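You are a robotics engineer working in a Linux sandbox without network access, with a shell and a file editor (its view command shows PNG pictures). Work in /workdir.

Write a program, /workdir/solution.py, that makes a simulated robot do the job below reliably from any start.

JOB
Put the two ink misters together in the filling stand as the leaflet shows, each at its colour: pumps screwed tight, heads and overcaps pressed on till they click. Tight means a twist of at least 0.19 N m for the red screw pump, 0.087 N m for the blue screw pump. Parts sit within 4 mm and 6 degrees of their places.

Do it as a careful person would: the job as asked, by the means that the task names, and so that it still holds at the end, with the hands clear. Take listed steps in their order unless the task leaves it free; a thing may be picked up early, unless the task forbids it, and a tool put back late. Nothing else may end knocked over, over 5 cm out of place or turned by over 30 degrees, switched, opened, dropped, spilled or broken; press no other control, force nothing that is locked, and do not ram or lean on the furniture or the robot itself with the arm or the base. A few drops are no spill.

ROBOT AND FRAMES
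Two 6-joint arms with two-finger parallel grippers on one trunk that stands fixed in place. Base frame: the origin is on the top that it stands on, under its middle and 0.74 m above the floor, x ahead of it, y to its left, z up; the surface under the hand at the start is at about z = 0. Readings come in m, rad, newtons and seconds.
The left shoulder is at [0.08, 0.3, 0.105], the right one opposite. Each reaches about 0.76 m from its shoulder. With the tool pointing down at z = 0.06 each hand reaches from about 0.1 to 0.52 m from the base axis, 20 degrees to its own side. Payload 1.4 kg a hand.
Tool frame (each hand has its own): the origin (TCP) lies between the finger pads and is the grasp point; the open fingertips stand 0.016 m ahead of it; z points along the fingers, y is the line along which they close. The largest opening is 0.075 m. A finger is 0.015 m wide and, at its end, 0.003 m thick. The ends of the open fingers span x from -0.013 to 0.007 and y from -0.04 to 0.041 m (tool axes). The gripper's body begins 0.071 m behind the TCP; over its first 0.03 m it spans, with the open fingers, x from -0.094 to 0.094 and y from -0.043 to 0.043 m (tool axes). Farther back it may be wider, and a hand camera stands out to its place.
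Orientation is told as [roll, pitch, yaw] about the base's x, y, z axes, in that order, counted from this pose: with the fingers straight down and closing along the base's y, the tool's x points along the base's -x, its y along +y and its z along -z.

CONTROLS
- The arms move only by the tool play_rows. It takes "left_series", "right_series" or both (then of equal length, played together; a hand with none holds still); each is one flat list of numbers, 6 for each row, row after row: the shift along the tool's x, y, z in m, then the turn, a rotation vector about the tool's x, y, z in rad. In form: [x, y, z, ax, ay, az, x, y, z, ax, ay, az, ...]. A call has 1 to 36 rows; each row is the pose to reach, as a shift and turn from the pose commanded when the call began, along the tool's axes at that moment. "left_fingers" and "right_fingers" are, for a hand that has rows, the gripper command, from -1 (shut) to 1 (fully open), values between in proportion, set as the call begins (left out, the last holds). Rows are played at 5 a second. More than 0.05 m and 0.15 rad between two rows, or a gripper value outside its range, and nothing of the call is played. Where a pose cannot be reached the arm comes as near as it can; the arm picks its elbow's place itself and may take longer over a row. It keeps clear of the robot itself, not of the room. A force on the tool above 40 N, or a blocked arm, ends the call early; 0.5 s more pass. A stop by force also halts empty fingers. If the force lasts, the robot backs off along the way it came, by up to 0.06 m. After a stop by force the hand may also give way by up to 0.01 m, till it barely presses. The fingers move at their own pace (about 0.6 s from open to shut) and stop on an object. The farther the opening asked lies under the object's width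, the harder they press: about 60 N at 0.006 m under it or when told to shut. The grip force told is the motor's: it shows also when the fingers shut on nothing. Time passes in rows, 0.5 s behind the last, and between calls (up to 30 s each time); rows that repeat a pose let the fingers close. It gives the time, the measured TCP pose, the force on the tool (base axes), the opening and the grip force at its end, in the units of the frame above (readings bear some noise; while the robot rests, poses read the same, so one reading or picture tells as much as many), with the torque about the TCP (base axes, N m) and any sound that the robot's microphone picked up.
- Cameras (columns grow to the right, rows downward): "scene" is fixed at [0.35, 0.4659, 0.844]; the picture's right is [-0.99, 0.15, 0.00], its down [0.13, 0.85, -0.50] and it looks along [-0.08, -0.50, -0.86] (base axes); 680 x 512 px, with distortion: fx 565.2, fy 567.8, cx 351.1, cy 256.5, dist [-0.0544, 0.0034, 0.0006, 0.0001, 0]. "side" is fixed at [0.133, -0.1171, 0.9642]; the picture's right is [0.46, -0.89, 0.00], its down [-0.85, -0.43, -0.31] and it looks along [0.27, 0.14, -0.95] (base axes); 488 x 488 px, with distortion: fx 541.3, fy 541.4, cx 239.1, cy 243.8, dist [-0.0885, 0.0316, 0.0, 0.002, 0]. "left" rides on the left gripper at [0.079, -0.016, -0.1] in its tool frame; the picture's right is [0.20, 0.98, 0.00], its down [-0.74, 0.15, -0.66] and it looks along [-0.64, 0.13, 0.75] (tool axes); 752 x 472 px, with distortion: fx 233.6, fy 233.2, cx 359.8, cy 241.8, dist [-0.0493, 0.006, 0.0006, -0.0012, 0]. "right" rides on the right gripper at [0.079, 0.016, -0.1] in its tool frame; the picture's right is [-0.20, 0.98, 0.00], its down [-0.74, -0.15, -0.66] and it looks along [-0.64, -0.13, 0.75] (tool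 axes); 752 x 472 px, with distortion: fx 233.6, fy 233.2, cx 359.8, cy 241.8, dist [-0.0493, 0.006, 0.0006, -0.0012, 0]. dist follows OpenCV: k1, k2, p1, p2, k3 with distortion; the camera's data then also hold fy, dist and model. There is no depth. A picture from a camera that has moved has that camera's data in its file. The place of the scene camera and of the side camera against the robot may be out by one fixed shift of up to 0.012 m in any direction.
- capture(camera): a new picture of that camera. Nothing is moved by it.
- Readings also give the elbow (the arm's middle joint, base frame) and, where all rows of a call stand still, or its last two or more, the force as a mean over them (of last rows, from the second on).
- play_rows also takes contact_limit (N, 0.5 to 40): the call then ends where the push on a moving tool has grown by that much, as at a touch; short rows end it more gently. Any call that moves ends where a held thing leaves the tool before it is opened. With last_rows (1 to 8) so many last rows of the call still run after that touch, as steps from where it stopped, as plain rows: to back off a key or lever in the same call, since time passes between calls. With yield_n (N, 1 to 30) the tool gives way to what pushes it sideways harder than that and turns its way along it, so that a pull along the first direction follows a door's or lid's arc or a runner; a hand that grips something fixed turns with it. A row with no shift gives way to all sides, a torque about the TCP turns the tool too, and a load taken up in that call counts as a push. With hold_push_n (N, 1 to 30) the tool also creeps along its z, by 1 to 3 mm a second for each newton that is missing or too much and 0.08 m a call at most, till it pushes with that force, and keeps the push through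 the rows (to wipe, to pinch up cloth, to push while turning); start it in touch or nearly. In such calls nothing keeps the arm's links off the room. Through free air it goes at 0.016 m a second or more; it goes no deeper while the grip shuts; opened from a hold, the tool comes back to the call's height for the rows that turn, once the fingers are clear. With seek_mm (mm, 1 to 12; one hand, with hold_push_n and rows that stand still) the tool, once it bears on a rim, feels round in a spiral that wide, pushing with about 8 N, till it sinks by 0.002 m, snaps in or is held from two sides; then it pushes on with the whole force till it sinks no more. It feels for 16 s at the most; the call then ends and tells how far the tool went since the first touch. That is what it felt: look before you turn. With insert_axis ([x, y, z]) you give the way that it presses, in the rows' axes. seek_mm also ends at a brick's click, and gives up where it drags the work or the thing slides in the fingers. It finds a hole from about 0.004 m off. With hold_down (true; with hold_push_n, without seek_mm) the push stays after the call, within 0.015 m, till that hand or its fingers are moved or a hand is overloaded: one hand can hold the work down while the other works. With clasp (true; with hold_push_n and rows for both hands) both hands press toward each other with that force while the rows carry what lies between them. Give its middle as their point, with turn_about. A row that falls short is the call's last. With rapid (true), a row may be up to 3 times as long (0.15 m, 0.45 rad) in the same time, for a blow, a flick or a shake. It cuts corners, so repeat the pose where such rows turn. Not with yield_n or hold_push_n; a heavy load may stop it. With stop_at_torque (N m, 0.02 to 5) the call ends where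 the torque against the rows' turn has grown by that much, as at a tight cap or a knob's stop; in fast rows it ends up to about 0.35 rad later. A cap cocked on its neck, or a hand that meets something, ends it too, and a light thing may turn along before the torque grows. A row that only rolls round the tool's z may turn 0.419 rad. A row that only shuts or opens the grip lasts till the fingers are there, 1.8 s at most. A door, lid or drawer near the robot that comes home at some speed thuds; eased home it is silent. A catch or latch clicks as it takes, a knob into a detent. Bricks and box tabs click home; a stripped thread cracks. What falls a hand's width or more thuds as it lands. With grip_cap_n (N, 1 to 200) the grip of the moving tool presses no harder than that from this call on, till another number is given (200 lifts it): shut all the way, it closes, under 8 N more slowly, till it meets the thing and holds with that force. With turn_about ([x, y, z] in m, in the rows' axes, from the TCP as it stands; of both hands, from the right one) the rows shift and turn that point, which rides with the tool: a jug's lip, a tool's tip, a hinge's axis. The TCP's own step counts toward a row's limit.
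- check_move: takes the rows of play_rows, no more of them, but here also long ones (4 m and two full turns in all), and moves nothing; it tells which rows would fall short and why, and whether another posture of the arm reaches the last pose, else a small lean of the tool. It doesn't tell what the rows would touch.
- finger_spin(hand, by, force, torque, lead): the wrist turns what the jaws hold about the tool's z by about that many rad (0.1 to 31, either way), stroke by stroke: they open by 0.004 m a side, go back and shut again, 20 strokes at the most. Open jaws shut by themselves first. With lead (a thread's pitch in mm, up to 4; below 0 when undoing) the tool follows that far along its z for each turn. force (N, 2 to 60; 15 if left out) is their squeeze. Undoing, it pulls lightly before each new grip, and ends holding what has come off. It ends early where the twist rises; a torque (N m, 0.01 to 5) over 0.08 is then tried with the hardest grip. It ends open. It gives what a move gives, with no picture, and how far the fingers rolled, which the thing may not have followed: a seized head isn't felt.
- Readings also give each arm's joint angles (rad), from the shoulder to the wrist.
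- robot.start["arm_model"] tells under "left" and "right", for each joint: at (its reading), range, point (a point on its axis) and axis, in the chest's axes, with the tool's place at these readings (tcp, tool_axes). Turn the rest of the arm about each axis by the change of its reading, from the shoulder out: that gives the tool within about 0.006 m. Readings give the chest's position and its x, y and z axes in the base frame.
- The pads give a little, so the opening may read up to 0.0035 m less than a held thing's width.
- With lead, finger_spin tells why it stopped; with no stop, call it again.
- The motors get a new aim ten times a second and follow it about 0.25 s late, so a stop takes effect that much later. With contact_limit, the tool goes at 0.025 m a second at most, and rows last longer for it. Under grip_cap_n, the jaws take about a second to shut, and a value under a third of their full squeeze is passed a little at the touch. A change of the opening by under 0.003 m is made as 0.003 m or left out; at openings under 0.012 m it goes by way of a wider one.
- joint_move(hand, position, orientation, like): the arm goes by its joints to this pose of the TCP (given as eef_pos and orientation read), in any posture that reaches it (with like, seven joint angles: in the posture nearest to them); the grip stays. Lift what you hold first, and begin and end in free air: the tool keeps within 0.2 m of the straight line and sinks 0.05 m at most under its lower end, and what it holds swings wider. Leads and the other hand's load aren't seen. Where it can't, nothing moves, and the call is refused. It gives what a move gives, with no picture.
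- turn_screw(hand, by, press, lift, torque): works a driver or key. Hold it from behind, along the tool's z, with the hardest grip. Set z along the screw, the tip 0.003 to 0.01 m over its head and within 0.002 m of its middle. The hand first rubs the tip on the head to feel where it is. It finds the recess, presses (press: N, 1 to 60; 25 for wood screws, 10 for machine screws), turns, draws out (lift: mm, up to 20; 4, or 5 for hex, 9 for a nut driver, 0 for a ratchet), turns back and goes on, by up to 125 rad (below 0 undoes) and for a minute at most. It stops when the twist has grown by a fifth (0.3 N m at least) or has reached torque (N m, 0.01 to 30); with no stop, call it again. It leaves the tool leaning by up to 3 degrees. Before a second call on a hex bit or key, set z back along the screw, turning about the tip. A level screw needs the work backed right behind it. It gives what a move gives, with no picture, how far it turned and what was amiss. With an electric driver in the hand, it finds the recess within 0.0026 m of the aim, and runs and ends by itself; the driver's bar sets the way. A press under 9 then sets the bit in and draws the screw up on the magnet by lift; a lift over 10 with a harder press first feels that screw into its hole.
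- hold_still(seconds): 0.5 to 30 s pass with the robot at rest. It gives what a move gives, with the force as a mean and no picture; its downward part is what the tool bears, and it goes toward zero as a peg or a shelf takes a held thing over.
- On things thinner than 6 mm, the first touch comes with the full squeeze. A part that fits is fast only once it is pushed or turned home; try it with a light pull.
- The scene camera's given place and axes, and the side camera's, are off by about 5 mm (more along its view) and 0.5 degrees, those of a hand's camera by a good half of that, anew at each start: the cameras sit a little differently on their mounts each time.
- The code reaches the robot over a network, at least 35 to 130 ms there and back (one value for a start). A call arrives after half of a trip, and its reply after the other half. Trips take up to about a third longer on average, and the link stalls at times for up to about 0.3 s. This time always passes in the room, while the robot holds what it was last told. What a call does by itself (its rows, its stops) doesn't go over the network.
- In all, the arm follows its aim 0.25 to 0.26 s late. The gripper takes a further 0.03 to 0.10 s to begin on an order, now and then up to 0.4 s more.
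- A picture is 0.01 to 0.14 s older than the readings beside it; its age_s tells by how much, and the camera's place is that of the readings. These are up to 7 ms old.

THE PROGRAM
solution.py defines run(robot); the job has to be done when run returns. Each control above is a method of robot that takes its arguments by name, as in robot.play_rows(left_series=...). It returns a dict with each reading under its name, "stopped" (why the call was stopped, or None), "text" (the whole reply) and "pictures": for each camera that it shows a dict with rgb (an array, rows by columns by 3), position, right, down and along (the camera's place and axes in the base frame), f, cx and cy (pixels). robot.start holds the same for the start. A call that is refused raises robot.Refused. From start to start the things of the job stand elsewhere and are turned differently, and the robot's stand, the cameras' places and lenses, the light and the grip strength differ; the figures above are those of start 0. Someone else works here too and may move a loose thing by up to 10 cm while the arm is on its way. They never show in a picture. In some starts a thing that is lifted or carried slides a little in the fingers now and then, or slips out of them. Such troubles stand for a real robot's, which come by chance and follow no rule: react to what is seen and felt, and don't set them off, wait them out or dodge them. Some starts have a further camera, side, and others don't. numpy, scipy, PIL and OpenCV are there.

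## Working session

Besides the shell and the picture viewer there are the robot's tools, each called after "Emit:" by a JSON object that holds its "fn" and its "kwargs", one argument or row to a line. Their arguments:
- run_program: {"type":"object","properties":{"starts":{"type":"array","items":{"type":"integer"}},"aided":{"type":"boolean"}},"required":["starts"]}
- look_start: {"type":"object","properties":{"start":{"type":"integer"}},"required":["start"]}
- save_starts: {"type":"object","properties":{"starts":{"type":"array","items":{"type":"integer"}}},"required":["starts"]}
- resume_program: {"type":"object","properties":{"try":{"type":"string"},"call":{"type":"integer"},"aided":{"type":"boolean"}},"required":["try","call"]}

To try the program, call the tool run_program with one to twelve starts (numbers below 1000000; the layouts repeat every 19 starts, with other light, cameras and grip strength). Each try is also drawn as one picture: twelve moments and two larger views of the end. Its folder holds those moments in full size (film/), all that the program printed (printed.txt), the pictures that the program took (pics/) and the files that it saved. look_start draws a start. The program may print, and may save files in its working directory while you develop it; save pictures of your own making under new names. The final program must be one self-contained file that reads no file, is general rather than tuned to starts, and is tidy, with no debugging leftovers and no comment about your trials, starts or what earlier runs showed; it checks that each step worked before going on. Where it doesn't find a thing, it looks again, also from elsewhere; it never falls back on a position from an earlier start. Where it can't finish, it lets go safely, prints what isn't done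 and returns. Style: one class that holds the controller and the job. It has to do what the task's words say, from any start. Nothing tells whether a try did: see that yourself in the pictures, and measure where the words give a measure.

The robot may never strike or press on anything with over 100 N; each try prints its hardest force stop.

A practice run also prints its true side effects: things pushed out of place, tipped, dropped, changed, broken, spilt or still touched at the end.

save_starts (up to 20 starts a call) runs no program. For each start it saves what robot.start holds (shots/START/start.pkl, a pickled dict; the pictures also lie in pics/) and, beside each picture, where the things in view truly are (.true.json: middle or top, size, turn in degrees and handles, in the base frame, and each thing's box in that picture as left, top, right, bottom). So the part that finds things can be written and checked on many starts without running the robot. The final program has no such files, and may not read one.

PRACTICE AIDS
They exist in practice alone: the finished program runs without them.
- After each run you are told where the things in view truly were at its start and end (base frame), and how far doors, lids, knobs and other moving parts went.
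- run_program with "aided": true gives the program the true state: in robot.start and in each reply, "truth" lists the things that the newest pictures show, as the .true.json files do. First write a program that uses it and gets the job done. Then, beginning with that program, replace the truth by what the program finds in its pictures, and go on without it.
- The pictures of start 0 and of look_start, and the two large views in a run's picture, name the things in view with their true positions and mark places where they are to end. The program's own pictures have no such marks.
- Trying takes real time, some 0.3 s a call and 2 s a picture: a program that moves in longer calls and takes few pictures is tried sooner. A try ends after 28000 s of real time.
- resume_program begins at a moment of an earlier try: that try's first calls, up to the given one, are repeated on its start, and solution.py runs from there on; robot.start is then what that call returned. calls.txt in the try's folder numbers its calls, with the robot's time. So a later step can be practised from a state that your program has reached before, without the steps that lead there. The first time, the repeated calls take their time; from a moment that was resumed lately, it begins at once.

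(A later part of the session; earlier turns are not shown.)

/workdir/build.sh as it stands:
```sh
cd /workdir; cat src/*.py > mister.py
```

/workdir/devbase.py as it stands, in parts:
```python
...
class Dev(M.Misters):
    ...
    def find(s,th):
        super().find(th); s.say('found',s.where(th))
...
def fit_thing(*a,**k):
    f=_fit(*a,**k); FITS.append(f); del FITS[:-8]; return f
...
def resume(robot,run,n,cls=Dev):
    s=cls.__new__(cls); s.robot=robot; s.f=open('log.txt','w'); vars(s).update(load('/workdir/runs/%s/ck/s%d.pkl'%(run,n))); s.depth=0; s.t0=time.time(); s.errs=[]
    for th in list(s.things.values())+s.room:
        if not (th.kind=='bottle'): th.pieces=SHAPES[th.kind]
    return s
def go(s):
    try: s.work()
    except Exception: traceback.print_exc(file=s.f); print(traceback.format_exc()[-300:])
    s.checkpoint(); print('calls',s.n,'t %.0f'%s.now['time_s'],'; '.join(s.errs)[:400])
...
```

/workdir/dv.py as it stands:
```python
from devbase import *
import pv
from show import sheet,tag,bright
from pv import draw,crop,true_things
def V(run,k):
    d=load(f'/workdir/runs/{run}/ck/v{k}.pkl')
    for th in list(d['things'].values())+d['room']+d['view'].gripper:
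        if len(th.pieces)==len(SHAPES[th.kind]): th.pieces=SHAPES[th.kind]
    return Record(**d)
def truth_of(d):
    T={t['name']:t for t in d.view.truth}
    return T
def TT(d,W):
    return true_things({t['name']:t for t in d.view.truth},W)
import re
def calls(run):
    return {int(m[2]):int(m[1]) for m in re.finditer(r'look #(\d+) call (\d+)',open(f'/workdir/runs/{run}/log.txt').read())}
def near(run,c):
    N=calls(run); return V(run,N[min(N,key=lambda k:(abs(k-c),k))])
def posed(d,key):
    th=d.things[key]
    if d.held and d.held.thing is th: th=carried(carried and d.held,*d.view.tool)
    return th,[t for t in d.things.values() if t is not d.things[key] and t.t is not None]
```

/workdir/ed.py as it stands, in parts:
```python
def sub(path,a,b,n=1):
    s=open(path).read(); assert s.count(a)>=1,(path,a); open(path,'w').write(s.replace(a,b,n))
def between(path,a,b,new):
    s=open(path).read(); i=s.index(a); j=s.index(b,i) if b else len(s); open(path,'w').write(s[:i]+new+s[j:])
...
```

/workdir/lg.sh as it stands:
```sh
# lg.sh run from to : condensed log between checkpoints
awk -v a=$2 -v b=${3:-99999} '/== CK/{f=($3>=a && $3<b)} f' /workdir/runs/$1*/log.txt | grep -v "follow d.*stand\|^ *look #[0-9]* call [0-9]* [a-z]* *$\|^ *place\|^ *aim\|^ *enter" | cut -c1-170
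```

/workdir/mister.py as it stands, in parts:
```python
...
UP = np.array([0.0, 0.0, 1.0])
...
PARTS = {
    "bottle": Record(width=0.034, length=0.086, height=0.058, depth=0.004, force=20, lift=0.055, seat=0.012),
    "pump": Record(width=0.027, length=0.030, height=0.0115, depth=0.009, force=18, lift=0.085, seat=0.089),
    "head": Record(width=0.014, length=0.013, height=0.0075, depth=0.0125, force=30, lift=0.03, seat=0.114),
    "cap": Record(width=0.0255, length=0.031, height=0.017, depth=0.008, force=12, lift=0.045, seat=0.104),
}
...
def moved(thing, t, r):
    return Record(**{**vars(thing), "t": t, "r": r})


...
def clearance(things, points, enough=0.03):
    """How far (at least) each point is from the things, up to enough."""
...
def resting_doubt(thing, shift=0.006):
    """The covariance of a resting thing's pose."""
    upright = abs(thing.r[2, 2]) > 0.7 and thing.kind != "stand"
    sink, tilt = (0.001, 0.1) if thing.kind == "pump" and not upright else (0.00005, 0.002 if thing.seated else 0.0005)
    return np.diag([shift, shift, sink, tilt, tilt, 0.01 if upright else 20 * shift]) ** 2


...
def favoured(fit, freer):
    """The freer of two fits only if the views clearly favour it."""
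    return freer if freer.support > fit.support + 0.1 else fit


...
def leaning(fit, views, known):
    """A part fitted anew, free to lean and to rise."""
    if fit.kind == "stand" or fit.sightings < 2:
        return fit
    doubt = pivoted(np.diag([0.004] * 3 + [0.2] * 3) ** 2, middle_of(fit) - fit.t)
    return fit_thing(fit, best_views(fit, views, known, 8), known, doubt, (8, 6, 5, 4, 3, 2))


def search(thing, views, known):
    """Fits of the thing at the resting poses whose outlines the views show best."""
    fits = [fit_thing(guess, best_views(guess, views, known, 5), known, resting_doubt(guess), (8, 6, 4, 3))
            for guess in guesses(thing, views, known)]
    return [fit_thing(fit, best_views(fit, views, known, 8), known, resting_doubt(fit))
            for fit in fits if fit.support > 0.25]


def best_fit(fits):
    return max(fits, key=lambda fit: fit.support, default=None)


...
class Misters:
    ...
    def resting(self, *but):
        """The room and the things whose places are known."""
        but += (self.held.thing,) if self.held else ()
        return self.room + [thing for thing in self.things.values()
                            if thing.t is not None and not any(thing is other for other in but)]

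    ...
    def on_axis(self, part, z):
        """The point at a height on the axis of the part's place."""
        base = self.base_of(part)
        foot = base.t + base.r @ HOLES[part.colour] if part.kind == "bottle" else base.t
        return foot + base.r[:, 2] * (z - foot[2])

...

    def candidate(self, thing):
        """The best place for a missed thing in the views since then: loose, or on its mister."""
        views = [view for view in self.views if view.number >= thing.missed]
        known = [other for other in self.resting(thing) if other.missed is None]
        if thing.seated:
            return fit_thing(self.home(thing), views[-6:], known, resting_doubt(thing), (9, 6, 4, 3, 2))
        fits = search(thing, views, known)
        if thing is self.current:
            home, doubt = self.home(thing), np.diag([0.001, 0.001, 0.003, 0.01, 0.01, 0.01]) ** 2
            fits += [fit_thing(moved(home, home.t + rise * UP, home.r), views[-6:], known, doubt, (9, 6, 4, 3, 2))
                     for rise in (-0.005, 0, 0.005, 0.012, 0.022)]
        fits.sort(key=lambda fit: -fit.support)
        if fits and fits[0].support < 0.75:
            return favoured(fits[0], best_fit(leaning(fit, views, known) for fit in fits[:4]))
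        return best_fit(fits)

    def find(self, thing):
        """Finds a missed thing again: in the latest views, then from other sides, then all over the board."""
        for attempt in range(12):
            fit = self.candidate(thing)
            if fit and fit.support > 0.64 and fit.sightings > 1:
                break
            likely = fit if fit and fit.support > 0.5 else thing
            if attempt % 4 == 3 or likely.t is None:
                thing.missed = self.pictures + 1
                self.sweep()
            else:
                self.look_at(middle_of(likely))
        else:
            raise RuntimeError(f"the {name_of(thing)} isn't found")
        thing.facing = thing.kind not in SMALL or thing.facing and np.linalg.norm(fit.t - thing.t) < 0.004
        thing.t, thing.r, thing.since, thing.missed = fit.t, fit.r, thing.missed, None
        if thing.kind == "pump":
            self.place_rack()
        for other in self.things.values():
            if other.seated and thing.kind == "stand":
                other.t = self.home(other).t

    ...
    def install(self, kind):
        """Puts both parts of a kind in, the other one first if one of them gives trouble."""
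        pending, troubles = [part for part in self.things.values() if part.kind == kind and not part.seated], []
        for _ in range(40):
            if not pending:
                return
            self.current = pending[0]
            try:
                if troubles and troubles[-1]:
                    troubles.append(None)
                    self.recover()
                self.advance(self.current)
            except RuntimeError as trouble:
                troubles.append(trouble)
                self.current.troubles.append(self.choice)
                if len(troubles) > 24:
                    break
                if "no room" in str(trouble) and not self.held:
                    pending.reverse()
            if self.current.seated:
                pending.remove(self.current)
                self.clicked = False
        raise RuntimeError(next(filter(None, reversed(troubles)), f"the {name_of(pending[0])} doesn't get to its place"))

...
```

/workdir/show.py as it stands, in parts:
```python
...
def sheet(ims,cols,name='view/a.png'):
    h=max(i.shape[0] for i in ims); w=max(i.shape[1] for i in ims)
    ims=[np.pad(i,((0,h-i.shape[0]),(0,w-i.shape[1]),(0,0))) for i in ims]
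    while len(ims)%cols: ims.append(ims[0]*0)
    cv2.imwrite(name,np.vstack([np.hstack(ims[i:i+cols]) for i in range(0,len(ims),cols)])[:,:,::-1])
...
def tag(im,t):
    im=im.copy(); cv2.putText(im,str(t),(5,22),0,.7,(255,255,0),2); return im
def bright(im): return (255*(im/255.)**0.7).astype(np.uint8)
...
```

```bash
cd /workdir && cat > /tmp/e1.py <<'E'
from ed import *
between(C,'    def candidate(self, thing):','    def find(self, thing):','''    def possible(self, fit, known):
        """No part lies inside another thing, or lower on its mister than its seat."""
        if fit.kind not in PARTS:
            return True
        if np.linalg.norm(fit.t - self.on_axis(fit, fit.t[2])) < 0.006:
            return fit.t[2] > PARTS[fit.kind].seat - 0.003
        centres = np.array([piece.centre for piece in fit.pieces if piece.edged])
        return clearance(known, centres @ fit.r.T + fit.t).min() > 0

    def candidate(self, thing):
        """The best place for a missed thing in the views since then: loose, or on its mister."""
        views = [view for view in self.views if view.number >= thing.missed]
        known = [other for other in self.resting(thing) if other.missed is None]
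        if thing.seated:
            return fit_thing(self.home(thing), views[-6:], known, resting_doubt(thing), (9, 6, 4, 3, 2))
        fits = search(thing, views, known)
        if thing is self.current:
            home, doubt = self.home(thing), np.diag([0.001, 0.001, 0.003, 0.01, 0.01, 0.01]) ** 2
            fits += [fit_thing(moved(home, home.t + rise * UP, home.r), views[-6:], known, doubt, (9, 6, 4, 3, 2))
                     for rise in (-0.005, 0, 0.005, 0.012, 0.022)]
        fits = sorted((fit for fit in fits if self.possible(fit, known)), key=lambda fit: -fit.support)
        if fits and fits[0].support < 0.75:
            freer = (leaning(fit, views, known) for fit in fits[:4])
            return favoured(fits[0], best_fit(fit for fit in freer if self.possible(fit, known)) or fits[0])
        return best_fit(fits)

''')
sub(C,'''            likely = fit if fit and fit.support > 0.5 else thing
''','''            likely = fit if fit and fit.support > (0.5 if attempt else 0.64) else thing
''')
sub(C,'''                if "no room" in str(trouble) and not self.held:
                    pending.reverse()
''','''                if "no room" in str(trouble) and not self.held:
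                    self.current.missed = self.pictures + 1
                    pending.reverse()
''')
E
cat ed.py; PYTHONPATH=. python3 /tmp/e1.py && sh build.sh && grep -n "def find" -A3 mister.py | tail -5
cat > solution.py <<'F'
import sys; sys.path.insert(0,'/workdir')
from devbase import *
def run(robot):
    s=resume(robot,'046_start26',285); s.patience=8; go(s)
F
```

```text
def sub(path,a,b,n=1):
    s=open(path).read(); assert s.count(a)>=1,(path,a); open(path,'w').write(s.replace(a,b,n))
def between(path,a,b,new):
    s=open(path).read(); i=s.index(a); j=s.index(b,i) if b else len(s); open(path,'w').write(s[:i]+new+s[j:])
H,V,S,E,P,C=['/workdir/src/'+n for n in ('10_head.py','20_view.py','30_shapes.py','40_seeing.py','45_planning.py','50_control.py')]
--
1202:    def find(self, thing):
1203-        """Finds a missed thing again: in the latest views, then from other sides, then all over the board."""
1204-        for attempt in range(12):
1205-            fit = self.candidate(thing)
```

Emit:
{"fn": "resume_program", "kwargs": {
  "try": "046_start26",
  "call": 285,
  "aided": true
}}

```text
start 26: the program ran to its end; ended at 2183 s after 701 calls; force stops 0; side effects: mister blue pump is still touched; picture: runs/047_start26/film.png
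truly, at the start (base frame, m): filling stand middle [0.282, 0.013, 0.023], turned 76.0 degrees; red spray bottle middle [0.383, 0.049, 0.051], turned 1.0 degrees; blue spray bottle middle [0.381, -0.02, 0.051], turned -155.0 degrees; red screw pump middle [0.425, -0.273, 0.066], turned -90.0 degrees; red spray head middle [0.281, -0.13, 0.015], turned -114.0 degrees; red overcap middle [0.285, 0.179, 0.021], turned -167.0 degrees; blue screw pump middle [0.425, -0.207, 0.066], turned -90.0 degrees; blue spray head middle [0.325, 0.13, 0.015], turned -90.0 degrees; blue overcap middle [0.481, -0.041, 0.021], turned 166.0 degrees; pump rack middle [0.425, -0.24, 0.045], turned -90.0 degrees; mister project board middle [0.355, 0.0, 0.004], turned -90.0 degrees; mister leaflet middle [0.625, 0.0, 0.133], turned -90.0 degrees
truly, at the end (base frame, m): filling stand middle [0.282, 0.013, 0.023], turned 76.0 degrees; red spray bottle middle [0.263, -0.03, 0.055], turned -154.0 degrees; blue spray bottle middle [0.28, 0.058, 0.057], turned -138.0 degrees; red screw pump middle [0.263, -0.03, 0.072], turned 148.0 degrees; red spray head middle [0.281, -0.131, 0.015], turned -114.0 degrees; red overcap middle [0.286, 0.176, 0.02], turned -77.0 degrees; blue screw pump middle [0.248, -0.374, 0.143], turned 174.0 degrees; blue spray head middle [0.325, 0.13, 0.015], turned -90.0 degrees; blue overcap middle [0.48, -0.044, 0.02], turned -104.0 degrees; pump rack middle [0.425, -0.24, 0.045], turned -90.0 degrees; mister project board middle [0.355, 0.0, 0.004], turned -90.0 degrees
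workdir/devbase.py", line 65, in advance
    except RuntimeError as e: s.say('!! ',e); s.errs.append('%d:%s'%(s.n,e)); assert len(s.errs)<s.patience,'patience'; raise
                                                                                     ^^^^^^^^^^^^^^^^^^^^^^
AssertionError: patience

calls 986 t 2183 523:the blue bottle isn't seen where it was; 590:the blue bottle isn't found; 656:the blue bottle isn't found; 722:the blue bottle isn't found; 788:the blue bottle isn't found; 854:the blue bottle isn't found; 920:the blue bottle isn't found; 986:the blue bottle isn't found
```

```bash
cd /workdir && sh lg.sh 047_start26 0 525 | grep -v "^ fly\|^  *fly" | cut -c1-150 | head -150
```

```text
== CK 285 t=689 real 0 blue pump
look_at [371.4 -50.3 190.4]
 look #81 call 288 right  ['blue pump']
look_at [371.4 -50.3 190.4]
look_at [371.4 -50.3 190.4]
sweep
 look #84 call 295 left  ['blue pump']
found blue pump [241.6 -90.1  22.3] t91.4 TRUE [225.5 -73.5  21. ] t90 y89
pick blue_pump
 nudge blue_pump
  grip 327 right 0 20 p [ 256.2 -358.4  162.6] l4 F [ 1.2 -0.4  0.9] Mz -0.03 op 0.0 g3
  glide 329 err [-0.6 -1.8 -4. ] p [168.9 -71.8  61.3] l8 F [-0.3 -1.   0.6] Mz -0.05 op 0.0 g4
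  follow d [ 0.3 -0.2  0.3] sup 0.86 blue pump [241.9 -90.3  22.6] t95.8 TRUE [225.5 -73.5  21. ] t90 y89
  glide 333 err [ 0.3 -1.  -0.3] p [169.7 -71.   30.2] l8 F [ 0.5 -0.1  0.6] Mz 0.04 op 0.0 g3
  glide 335 err [-1.5  0.2 -0.9] p [216.1 -82.7  29.5] l8 F [-1.4 -1.4  0.1] Mz -0.01 op 0.0 g3
  glide 336 err [ 0.  -0.8 -1.1] p [216.1 -83.5  69.2] l8 F [-0.6 -0.6 -1.9] Mz -0.01 op 0.0 g3
== CK 336 t=792 real 92 blue pump
look_at [254.1 -90.4  21.4]
 look #101 call 338 right  ['blue pump']
look_at [241.9 -90.6  24.5]
found blue pump [241.8 -89.9  22.3] t95.3 TRUE [225.5 -73.5  21. ] t90 y89
pick blue_pump
 nudge blue_pump
  grip 342 left 0 20 p [216.3 -43.5 155.6] l35 F [-0.7 -0.3  0.8] Mz 0.01 op 0.0 g25
  glide 344 err [ 1.4 -0.   0.7] p [170.9 -66.7  65.1] l9 F [0.3 0.2 1.1] Mz 0.02 op 0.0 g24
  follow d [-0.1  0.4 -0. ] sup 0.82 blue pump [241.7 -89.5  22.2] t93.8 TRUE [225.5 -73.5  21. ] t90 y89
  glide 349 err [-1.2  0.3 -0.2] p [168.5 -66.7  29.5] l9 F [ 0.6 -0.1  2. ] Mz 0.03 op 0.0 g25
  glide 353 err [-0.7 -0.2  2.2] p [217.3 -80.2  31.8] l8 F [-0.4  1.9 -0.2] Mz 0.02 op 0.0 g25
  glide 354 err [-0.1  0.3  0.3] p [217.2 -79.8  69.8] l8 F [-0.7 -0.6 -1.6] Mz -0.01 op 0.0 g25
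== CK 354 t=867 real 144 blue pump
look_at [253.9 -90.3  21.4]
 look #104 call 356 left  ['blue pump']
look_at [253.7 -93.5  14.8]
found blue pump [241.7 -90.6  21.7] t90.0 TRUE [223.7 -75.5  21. ] t90 y95
pick blue_pump
 nudge blue_pump
  grip 360 left 0 20 p [260.3 360.5 166.8] l1 F [1.6 0.4 0.5] Mz 0.0 op 0.0 g25
  glide 363 err [ 1.   1.8 -5.1] p [173.2 -65.9  59.9] l8 F [ 1.1 -3.2  0.5] Mz -0.04 op 0.0 g25
  follow d [-0.3 -0.   0. ] sup 0.76 blue pump [241.5 -90.6  21.7] t90.5 TRUE [223.7 -75.5  21. ] t90 y95
  glide 366 err [ 0.6  0.7 -2.7] p [172.4 -67.5  27.4] l8 F [-0.1  1.   0.9] Mz 0.01 op 0.0 g25
  glide 370 err [-2.9 -1.4  2.3] p [217.3 -82.4  32.4] l8 F [-1.5  3.1 -0.5] Mz 0.01 op 0.0 g25
  glide 371 err [-0.4 -0.3 -2.5] p [216.9 -82.8  67.5] l8 F [ 0.1  0.1 -1.1] Mz 0.0 op 0.0 g25
== CK 371 t=927 real 190 blue pump
look_at [253.6 -89.   21.6]
 look #107 call 374 right  ['blue pump']
look_at [242.3 -90.7  24.2]
found blue pump [242.2 -91.1  22.3] t96.2 TRUE [222.3 -77.7  21. ] t90 y100
pick blue_pump
 nudge blue_pump
  grip 377 left 0 20 p [254.8 358.6 168.5] l1 F [0.5 0.1 0.5] Mz 0.01 op 0.0 g25
  follow d [-0.4  0.3 -0.3] sup 0.77 blue pump [241.9 -90.8  22. ] t92.7 TRUE [222.3 -77.7  21. ] t90 y100
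  glide 383 err [-1.6 -1.1  1.7] p [173.8 -69.3  31.4] l9 F [-0.4 -0.1  1.8] Mz -0.02 op 0.0 g25
  glide 386 err [ 0.3 -0.4  2.6] p [224.1 -81.4  32.3] l9 F [-1.4  3.7  0. ] Mz 0.0 op 0.0 g25
  glide 387 err [ 0.4 -1.5 -1.6] p [224.4 -82.9  67.7] l9 F [ 0.3  1.3 -1.3] Mz 0.01 op 0.0 g24
== CK 387 t=986 real 236 blue pump
look_at [253.8 -88.5  21.4]
 look #110 call 389 left  ['blue pump']
look_at [253.8 -93.   14.6]
found blue pump [242.2 -91.2  22. ] t90.6 TRUE [223.  -77.8  21. ] t90 y101
pick blue_pump
 nudge blue_pump
  grip 393 left 0 20 p [259.7 359.3 164.7] l1 F [1.6 0.2 0.7] Mz 0.0 op 0.0 g25
  follow d [-0.3 -0.  -0. ] sup 0.75 blue pump [241.9 -91.2  21.9] t91.2 TRUE [223.  -77.8  21. ] t90 y101
  glide 399 err [-1.  -0.3  2.3] p [175.  -67.9  32.5] l9 F [ 0.3 -0.4  0.8] Mz 0.02 op 0.0 g25
  glide 403 err [ 1.6 -1.9  3.8] p [225.8 -82.5  34. ] l9 F [-1.6  3.1 -0.3] Mz 0.02 op 0.0 g25
  glide 404 err [ 0.2 -0.4 -0.2] p [226.1 -82.9  70. ] l9 F [ 0.4  1.2 -1.6] Mz 0.01 op 0.0 g25
== CK 404 t=1052 real 286 blue pump
look_at [253.8 -88.4  21.7]
 look #113 call 407 right  ['blue pump']
look_at [254.4 -88.2  21.1]
found blue pump [242.7 -91.2  22.4] t96.1 TRUE [222.7 -78.8  21. ] t90 y102
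pick blue_pump
 nudge blue_pump
  grip 410 left 0 20 p [256.2 360.1 167.8] l2 F [0.9 0.1 0.3] Mz 0.02 op 0.0 g25
  glide 413 err [ 1.8 -0.4 -1.8] p [178.4 -68.4  62.6] l8 F [ 0.6 -0.4  1.5] Mz -0.04 op 0.0 g25
  follow d [-0.3  0.2 -0.1] sup 0.74 blue pump [242.4 -91.1  22.2] t92.8 TRUE [222.7 -78.8  21. ] t90 y102
  glide 418 err [-2.3 -0.3  0.4] p [175.  -68.1  29.9] l9 F [-0.2 -0.2  0.8] Mz -0.02 op 0.0 g25
  glide 420 err [-2.  -1.7  3.2] p [223.6 -82.4  32.7] l9 F [-1.7  4.7 -0.6] Mz 0.03 op 0.0 g26
  glide 421 err [ 0.4 -0.6  1. ] p [223.9 -83.   70.4] l9 F [-0.1  0.  -1. ] Mz -0.02 op 0.0 g25
== CK 421 t=1114 real 332 blue pump
look_at [254.2 -88.2  21.6]
 look #116 call 423 left  ['blue pump']
look_at [254.  -93.3  14.3]
found blue pump [242.5 -91.6  22.1] t91.9 TRUE [222.7 -78.8  21. ] t90 y102
pick blue_pump
 nudge blue_pump
  grip 427 left 0 20 p [258.7 356.5 165.1] l1 F [1.2 0.  0.3] Mz -0.02 op 0.0 g25
  glide 430 err [-0.4 -0.3  0.4] p [176.5 -68.5  65.4] l9 F [ 0.2  0.6 -0.5] Mz 0.0 op 0.0 g25
  look #118 call 433 left UNGAUGED 
  follow d [-0.1  0.3 -0. ] sup 0.73 blue pump [242.4 -91.3  22.1] t91.0 TRUE [222.7 -78.8  21. ] t90 y102
  glide 434 err [0.2 1.  0.4] p [177.1 -67.2  30.4] l9 F [ 0.  -0.3  1. ] Mz -0.01 op 0.0 g25
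  glide 436 err [-1.2 -1.2 -0.4] p [224.  -82.4  29.6] l9 F [-1.7  3.6 -0.1] Mz 0.02 op 0.0 g25
  glide 437 err [ 0.6 -1.3 -0.8] p [224.6 -83.7  69.2] l8 F [ 0.3  1.2 -1. ] Mz 0.01 op 0.0 g25
== CK 437 t=1169 real 378 blue pump
look_at [254.2 -88.1  21.8]
 look #119 call 440 right  ['blue pump']
look_at [254.  -87.6  21.2]
found blue pump [242.4 -91.9  22.3] t94.0 TRUE [221.8 -81.4  21. ] t90 y109
pick blue_pump
 nudge blue_pump
  grip 443 right 0 20 p [ 226.2 -133.6  143.6] l34 F [ 1.2  0.2 -0.1] Mz -0.04 op 0.0 g3
  glide 445 err [ 0.  -1.  -0.9] p [200.8 -69.   59.7] l43 F [-0.2 -0.9  1.3] Mz -0.05 op 0.0 g3
  follow d [ 0.7 -0.5  0.3] sup 0.87 blue pump [243.1 -92.4  22.6] t92.9 TRUE [221.8 -81.4  21. ] t90 y109
  glide 448 err [-0.  -0.7 -1.4] p [199.8 -68.6  23.8] l43 F [ 0.6 -0.5  1.1] Mz -0.02 op 0.0 g3
  glide 451 err [-1.4  1.2  0.6] p [241.7 -91.7  25.8] l43 F [-0.8  0.  -0.3] Mz -0.03 op 0.0 g3
  glide 452 err [-1.4  0.7  0.6] p [240.3 -91.   66.2] l43 F [-0.5  0.6 -1.5] Mz 0.01 op 0.0 g3
== CK 452 t=1221 real 422 blue pump
look_at [254.4 -87.9  21.9]
 look #122 call 454 right  ['blue pump']
look_at [263.  -97.3  20.8]
found blue pump [250.7 -99.6  22. ] t94.1 TRUE [231.2 -87.9  21. ] t90 y104
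pick blue_pump
 nudge blue_pump
  grip 458 right 0 20 p [ 258.  -360.7  165.7] l4 F [1.9 0.1 0.4] Mz 0.0 op 0.0 g3
  glide 461 err [1.2 0.6 1.7] p [292.8 -96.1  64.7] l26 F [-0.4 -0.9 -0.2] Mz 0.03 op 0.0 g3
  follow d [0.4 0.2 0.4] sup 0.84 blue pump [251.1 -99.4  22.5] t95.4 TRUE [231.2 -87.9  21. ] t90 y104
  glide 464 err [1.2 1.3 0.2] p [293.  -95.6  28.2] l26 F [ 0.1 -0.2  1.2] Mz 0.0 op 0.0 g3
  glide 466 err [-0.  -1.2 -0.6] p [ 243.5 -111.    27.5] l26 F [1.5 0.4 0.5] Mz 0.03 op 0.0 g3
  glide 467 err [ 0.  -1.1 -0.5] p [ 243.5 -112.2   67.5] l25 F [-0.4  0.1 -1.8] Mz -0.01 op 0.0 g3
== CK 467 t=1271 real 462 blue pump
look_at [263.  -96.9  21.3]
 look #125 call 469 right  ['blue pump']
look_at [231.7 -91.5  17.9]
found blue pump [224.2 -85.5  22.4] t93.7 TRUE [221.5 -61.1  21. ] t90 y51
pick blue_pump
 grip 472 right 0.035 p [ 243.8 -142.6  137.8] l34 F [-0.5 -0.3 -0.4] Mz -0.05 op 35.0 g0
 follow d [ 0.4 -0.1 -0. ] sup 0.84 blue pump [224.6 -85.7  22.4] t94.3 TRUE [221.5 -61.1  21. ] t90 y51
 glide 475 err [-2.4  0.9 -0.9] p [233.9 -95.1  59. ] l26 F [ 0.1 -0.1  0.7] Mz 0.0 op 35.0 g0
 follow d [0.3 0.4 0.1] sup 0.84 blue pump [225.  -85.2  22.4] t90.4 TRUE [221.5 -61.1  21. ] t90 y51
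 glide 479 err [2.9 0.8 1.9] p [238.4 -95.4  32.7] l23 F [1.1 0.5 0.2] Mz 0.01 op 35.0 g0
 follow d [-0.   0.2 -0.1] sup 0.78 blue pump [224.9 -85.1  22.3] t92.9 TRUE [221.5 -61.1  21. ] t90 y51
 glide 481 err [2.5 1.4 0.4] p [238.5 -93.8  30.8] l25 F [-1.7 -0.1  1. ] Mz 0.0 op 35.0 g0
 follow d [ 0.2  0.1 -0. ] sup 0.80 blue pump [225.1 -85.   22.3] t89.8 TRUE [221.5 -61.1  21. ] t90 y51
 glide 483 err [ 0.8 -0.4 -0.4] p [236.4 -95.4  30.6] l21 F [ 1.7  0.7 -0.8] Mz 0.05 op 35.0 g0
 follow d [-0.1  0.2  0.1] sup 0.86 blue pump [225.  -84.8  22.3] t95.7 TRUE [221.5 -61.1  21. ] t90 y51
 grip 485 right 0 18 p [236.2 -95.5  30.7] l21 F [ 1.8 -0.1  0. ] Mz 0.01 op 26.2 g14
 glide 487 err [ 0.6 -0.3  0.5] p [236.9 -95.9 115.2] l21 F [0.  0.7 0.5] Mz -0.02 op 26.2 g14
== CK 487 t=1323 real 513 blue pump
put
   hold sup 0.77 /62 blue pump [281.4  57.6 190. ] t1.8 TRUE [282.5  59.3 190.4] t6 y172
   follow d [0. 0. 0.] sup 0.00 blue bottle [280.5  57.3  12. ] t0.0 TRUE [281.2  57.   12. ] t0 y-136
   glide 490 err [ 0.7 -0.9  0.6] p [271.5  53.4 182.3] l76 F [0.1 0.  1.2] Mz 0.06 op 26.2 g15
   hold sup 0.68 0.69 0.67 0.31 0.12 /60 blue pump [279.5  57.2 167.2] t0.7 TRUE [281.5  58.3 167.4] t6 y172
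   follow d [1.1 0.3 0. ] sup 0.86 blue bottle [281.6  57.5  12. ] t0.0 TRUE [281.2  57.   12. ] t0 y-136
   hold sup 0.65 0.66 0.65 0.30 0.01 /61 blue pump [280.2  54.9 166.2] t0.8 TRUE [282.5  56.3 166.4] t6 y172
   follow d [ 0.5 -0.2  0. ] sup 0.90 blue bottle [282.1  57.4  12. ] t0.0 TRUE [281.2  57.   12. ] t0 y-136
   hold sup 0.64 0.63 0.51 0.31 0.09 /61 blue pump [281.1  56.  167.4] t0.8 TRUE [282.5  57.3 167.4] t6 y172
   follow d [0.2 0.2 0. ] sup 0.90 blue bottle [282.3  57.5  12. ] t0.1 TRUE [281.2  57.   12. ] t0 y-136
  swing 501 right [73.3  0.4 28.9] 0.01538 p [273.9  57.1 176. ] l76 F [ 0.1 -2.1  1.9] Mz 0.01 op 26.2 g14
  swing 503 right [73.3  0.4 28.9] -0.008 p [272.1  54.8 180.7] l76 F [ 0.4  1.6 -0.2] Mz 0.01 op 26.2 g14
```

```bash
cd /workdir && sh lg.sh 047_start26 487 525 | cut -c1-170 | sed -n 12,70p; cat > /tmp/a.py <<'E'
from dv import *
run='047_start26'; ims=[]
N=calls(run)
for c in [486,489,500,502,511,522,526,530]:
    d=near(run,c); ims.append(tag(bright(d.view.rgb),str(d.view.n)))
sheet(ims,2)
E
sed -n 1,40p show.py; PYTHONPATH=. python3 /tmp/a.py
```

```text
   follow d [0.2 0.2 0. ] sup 0.90 blue bottle [282.3  57.5  12. ] t0.1 TRUE [281.2  57.   12. ] t0 y-136
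  swing 501 right [73.3  0.4 28.9] 0.01538 p [273.9  57.1 176. ] l76 F [ 0.1 -2.1  1.9] Mz 0.01 op 26.2 g14
  swing 503 right [73.3  0.4 28.9] -0.008 p [272.1  54.8 180.7] l76 F [ 0.4  1.6 -0.2] Mz 0.01 op 26.2 g14
   hold sup 0.64 0.62 0.63 0.31 0.02 /60 blue pump [281.3  56.3 166.4] t0.8 TRUE [284.5  57.3 165.4] t6 y172
   follow d [0.1 0.4 0. ] sup 0.86 blue bottle [282.4  57.9  12. ] t0.1 TRUE [281.2  58.   12. ] t0 y-136
   hold sup 0.71 /60 blue pump [280.   57.3 166.6] t0.9 TRUE [282.5  58.3 166.4] t6 y172
   follow d [-0.2 -0.3 -0. ] sup 0.90 blue bottle [282.2  57.6  12. ] t0.1 TRUE [281.2  58.   12. ] t0 y-136
  swing 508 right [73.   0.2 28.6] 0.01465 p [272.   57.8 175.7] l76 F [ 0.1 -1.4  2. ] Mz 0.06 op 26.2 g15
  swing 510 right [73.   0.2 28.6] -0.008 p [272.2  55.8 181.5] l76 F [ 0.4  0.8 -1.1] Mz -0.01 op 26.2 g14
   hold sup 0.72 /60 blue pump [281.7  57.9 166.7] t1.3 TRUE [283.5  59.3 166.4] t6 y172
   follow d [0.2 0.1 0. ] sup 0.87 blue bottle [282.4  57.7  12. ] t0.1 TRUE [281.2  58.   12. ] t0 y-136
   hold sup 0.63 0.62 0.53 0.33 0.02 /60 blue pump [283.8  58.1 167. ] t0.8 TRUE [285.5  59.3 167.4] t6 y172
   follow d [-0.3  0.  -0. ] sup 0.90 blue bottle [282.1  57.7  12. ] t0.1 TRUE [281.2  58.   12. ] t0 y-136
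  swing 516 right [73.   0.2 28.6] 0.01499 p [275.2  58.4 167.3] l75 F [-0.4 -1.5  0. ] Mz 0.06 op 26.2 g14
   hold sup 0.73 /60 blue pump [284.   60.4 152.7] t1.2 TRUE [285.7  60.2 152.4] t5 y172
   follow d [-0.4  0.   0. ] sup 0.76 blue bottle [281.7  57.7  12. ] t0.1 TRUE [281.2  58.   12. ] t0 y-136
   glide 519 err [ 1.8 -2.8  2.4] p [274.4  52.6 120.9] l76 F [ 1.2 -0.4  1.2] Mz 0.0 op 26.2 g14
   hold sup 0.64 0.64 0.64 0.32 0.21 /57 blue pump [282.4  59.6 104.9] t1.6 TRUE [285.1  61.5 105.2] t11 y171
   follow d [0. 0. 0.] sup 0.37 0.48 blue bottle [281.7  57.7  12. ] t0.1 TRUE [281.3  63.5  14.8] t11 y-138
!!  the blue bottle isn't seen where it was
recover
 glide 524 err [-0.6 -0.2  0.2] p [272.   57.2 195.2] l75 F [ 0.5  0.2 -1.3] Mz 0.01 op 26.2 g14
== CK 524 t=1445 real 670 blue pump
look_at [281.7  57.8  75.7]
 fly 525 right . p [285.8  28.7 166.2] l34 F [-2.3 -1.3 -2.3] Mz -0.03 op 26.2 g14
look_at [281.7  57.8  75.7]
 fly 527 right . p [259.1  35.2 160.2] l32 F [2.1 2.2 1.3] Mz 0.06 op 26.2 g14
look_at [281.7  57.8  75.7]
 fly 529 right . p [249.2  58.3 168.2] l34 F [ 0.9 -1.2 -1.2] Mz 0.05 op 26.2 g14
sweep
 fly 531 right . p [ 270.7 -318.7  171.8] l5 F [0.1 0.8 0.6] Mz -0.02 op 26.2 g14
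 look #149 call 532 right  ['blue bottle']
 fly 533 right . p [ 242.5 -299.7  171.5] l6 F [1.8 0.2 1.3] Mz 0.01 op 26.2 g15
 fly 535 right . p [ 217.9 -265.7  170.8] l7 F [ 2.  -0.2  1. ] Mz 0.05 op 26.2 g14
 fly 537 right . p [ 205.2 -170.6  162.9] l3 F [-1.2 -1.4 -0.6] Mz 0.04 op 26.2 g14
 fly 539 right . p [ 285.1 -160.8  174.3] l14 F [-2.6 -0.8 -0.8] Mz -0.05 op 26.2 g14
 fly 541 right . p [ 368.  -215.2  165.8] l12 F [-1.6 -1.  -1.4] Mz -0.03 op 26.2 g15
 fly 543 right . p [ 352.7 -300.1  169.2] l16 F [ 1.8 -0.6  0.2] Mz 0.0 op 26.2 g14
 fly 545 right . p [ 260.  -358.8  165.1] l5 F [ 1.7 -0.5  1.4] Mz 0.03 op 26.2 g15
look_at [271.3  59.7  75.7]
 fly 547 right . p [245.3  43.7 161.8] l33 F [0.5 2.2 2.3] Mz 0.01 op 26.2 g14
look_at [271.3  58.3  75.7]
 fly 549 right . p [253.   33.5 160.4] l33 F [1.9 2.2 1.2] Mz -0.03 op 26.2 g14
look_at [271.4  58.1  75.7]
 fly 551 right . p [276.4  29.9 159.4] l33 F [1.6 1.8 0.8] Mz -0.01 op 26.2 g14
sweep
 fly 553 right . p [ 281.2 -317.3  164.4] l4 F [2.9 0.  1.6] Mz 0.02 op 26.2 g14
 look #160 call 554 right  ['blue bottle']
 fly 555 right . p [ 248.9 -298.1  170.4] l7 F [ 1.2 -0.5  0.5] Mz 0.02 op 26.2 g14
 fly 557 right . p [ 217.4 -266.1  171. ] l8 F [ 1.2 -0.2  1.4] Mz -0.05 op 26.2 g14
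 fly 559 right . p [ 207.1 -170.   164.6] l3 F [-0.6 -1.6 -2.1] Mz 0.02 op 26.2 g14
 fly 561 right . p [ 285.6 -163.8  172.6] l14 F [-0.6  0.3 -0.9] Mz -0.05 op 26.2 g14
 fly 563 right . p [ 368.  -215.2  163.9] l12 F [-1.9  0.2 -1.3] Mz -0.02 op 26.2 g14
 fly 565 right . p [ 352.5 -299.9  170.9] l16 F [1.5 1.1 1.2] Mz -0.01 op 26.2 g14
 fly 567 right . p [ 260.  -358.4  166.3] l4 F [ 1.4 -0.4  0.2] Mz 0.02 op 26.2 g14
look_at [271.2  59.7  75.7]
 fly 569 right . p [244.   43.1 165.8] l33 F [0.8 0.9 1.5] Mz 0.01 op 26.2 g14
look_at [271.2  58.4  75.7]
 fly 571 right . p [253.2  32.9 161.8] l33 F [0.9 1.8 1.7] Mz -0.02 op 26.2 g15
import sys,pickle,numpy as np,cv2
def sheet(ims,cols,name='view/a.png'):
    h=max(i.shape[0] for i in ims); w=max(i.shape[1] for i in ims)
    ims=[np.pad(i,((0,h-i.shape[0]),(0,w-i.shape[1]),(0,0))) for i in ims]
    while len(ims)%cols: ims.append(ims[0]*0)
    cv2.imwrite(name,np.vstack([np.hstack(ims[i:i+cols]) for i in range(0,len(ims),cols)])[:,:,::-1])
def state(run): return pickle.load(open(f'/workdir/runs/{run}/state.pkl','rb'))
def tag(im,t):
    im=im.copy(); cv2.putText(im,str(t),(5,22),0,.7,(255,255,0),2); return im
def bright(im): return (255*(im/255.)**0.7).astype(np.uint8)
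from mister import project,sample,unit,UP
def plane(v,o,ex,ey,xr,yr,px=8,step=5):
    xs=np.arange(xr[0],xr[1],1/px); ys=np.arange(yr[1],yr[0],-1/px)
    P=np.asarray(o)+(xs[None,:,None]*np.asarray(ex)+ys[:,None,None]*np.asarray(ey))/1000
    uv=project(v,P).astype(np.float32); im=bright(cv2.remap(v.rgb,uv,None,cv2.INTER_CUBIC)); ov=im.copy()
    for x in range(int(np.ceil(xr[0]/step))*step,xr[1],step):
        c=int(round((x-xr[0])*px)); cv2.line(ov,(c,0),(c,len(ys)),(255,255,0) if x%(2*step)==0 else (0,255,255),1)
    for y in range(int(np.ceil(yr[0]/step))*step,yr[1],step):
        c=int(round((yr[1]-y)*px)); cv2.line(ov,(0,c),(len(xs),c),(255,255,0) if y%(2*step)==0 else (0,255,255),1)
    im=cv2.addWeighted(im,.75,ov,.25,0)
    for x in range(int(np.ceil(xr[0]/step/2))*step*2,xr[1],step*2): cv2.putText(im,str(x),(int((x-xr[0])*px),12),0,.4,(0,0,0),1)
    for y in range(int(np.ceil(yr[0]/step/2))*step*2,yr[1],step*2): cv2.putText(im,str(y),(0,int((yr[1]-y)*px)),0,.4,(0,0,0),1)
    return im
def elev(v,o,xr,yr,px=8):
    return plane(v,o,unit(np.cross(np.asarray(o)-v.t,UP)),UP,xr,yr,px)Traceback (most recent call last):
  File "/tmp/a.py", line 1, in <module>
    from dv import *
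  File "/workdir/dv.py", line 1, in <module>
    from devbase import *
  File "/workdir/devbase.py", line 3, in <module>
    import mister as M
  File "/workdir/mister.py", line 6, in <module>
    import cv2
ModuleNotFoundError: No module named 'cv2'
```

```bash
cd /workdir && cat > py <<'E'
PYTHONPATH=/workdir:$PYTHONPATH exec python3 "$@"
E
chmod +x py; sed -i 's/for c in .*/for c in [486,500,522,526]:/' /tmp/a.py; sh py /tmp/a.py
```

```text
(no output)
```

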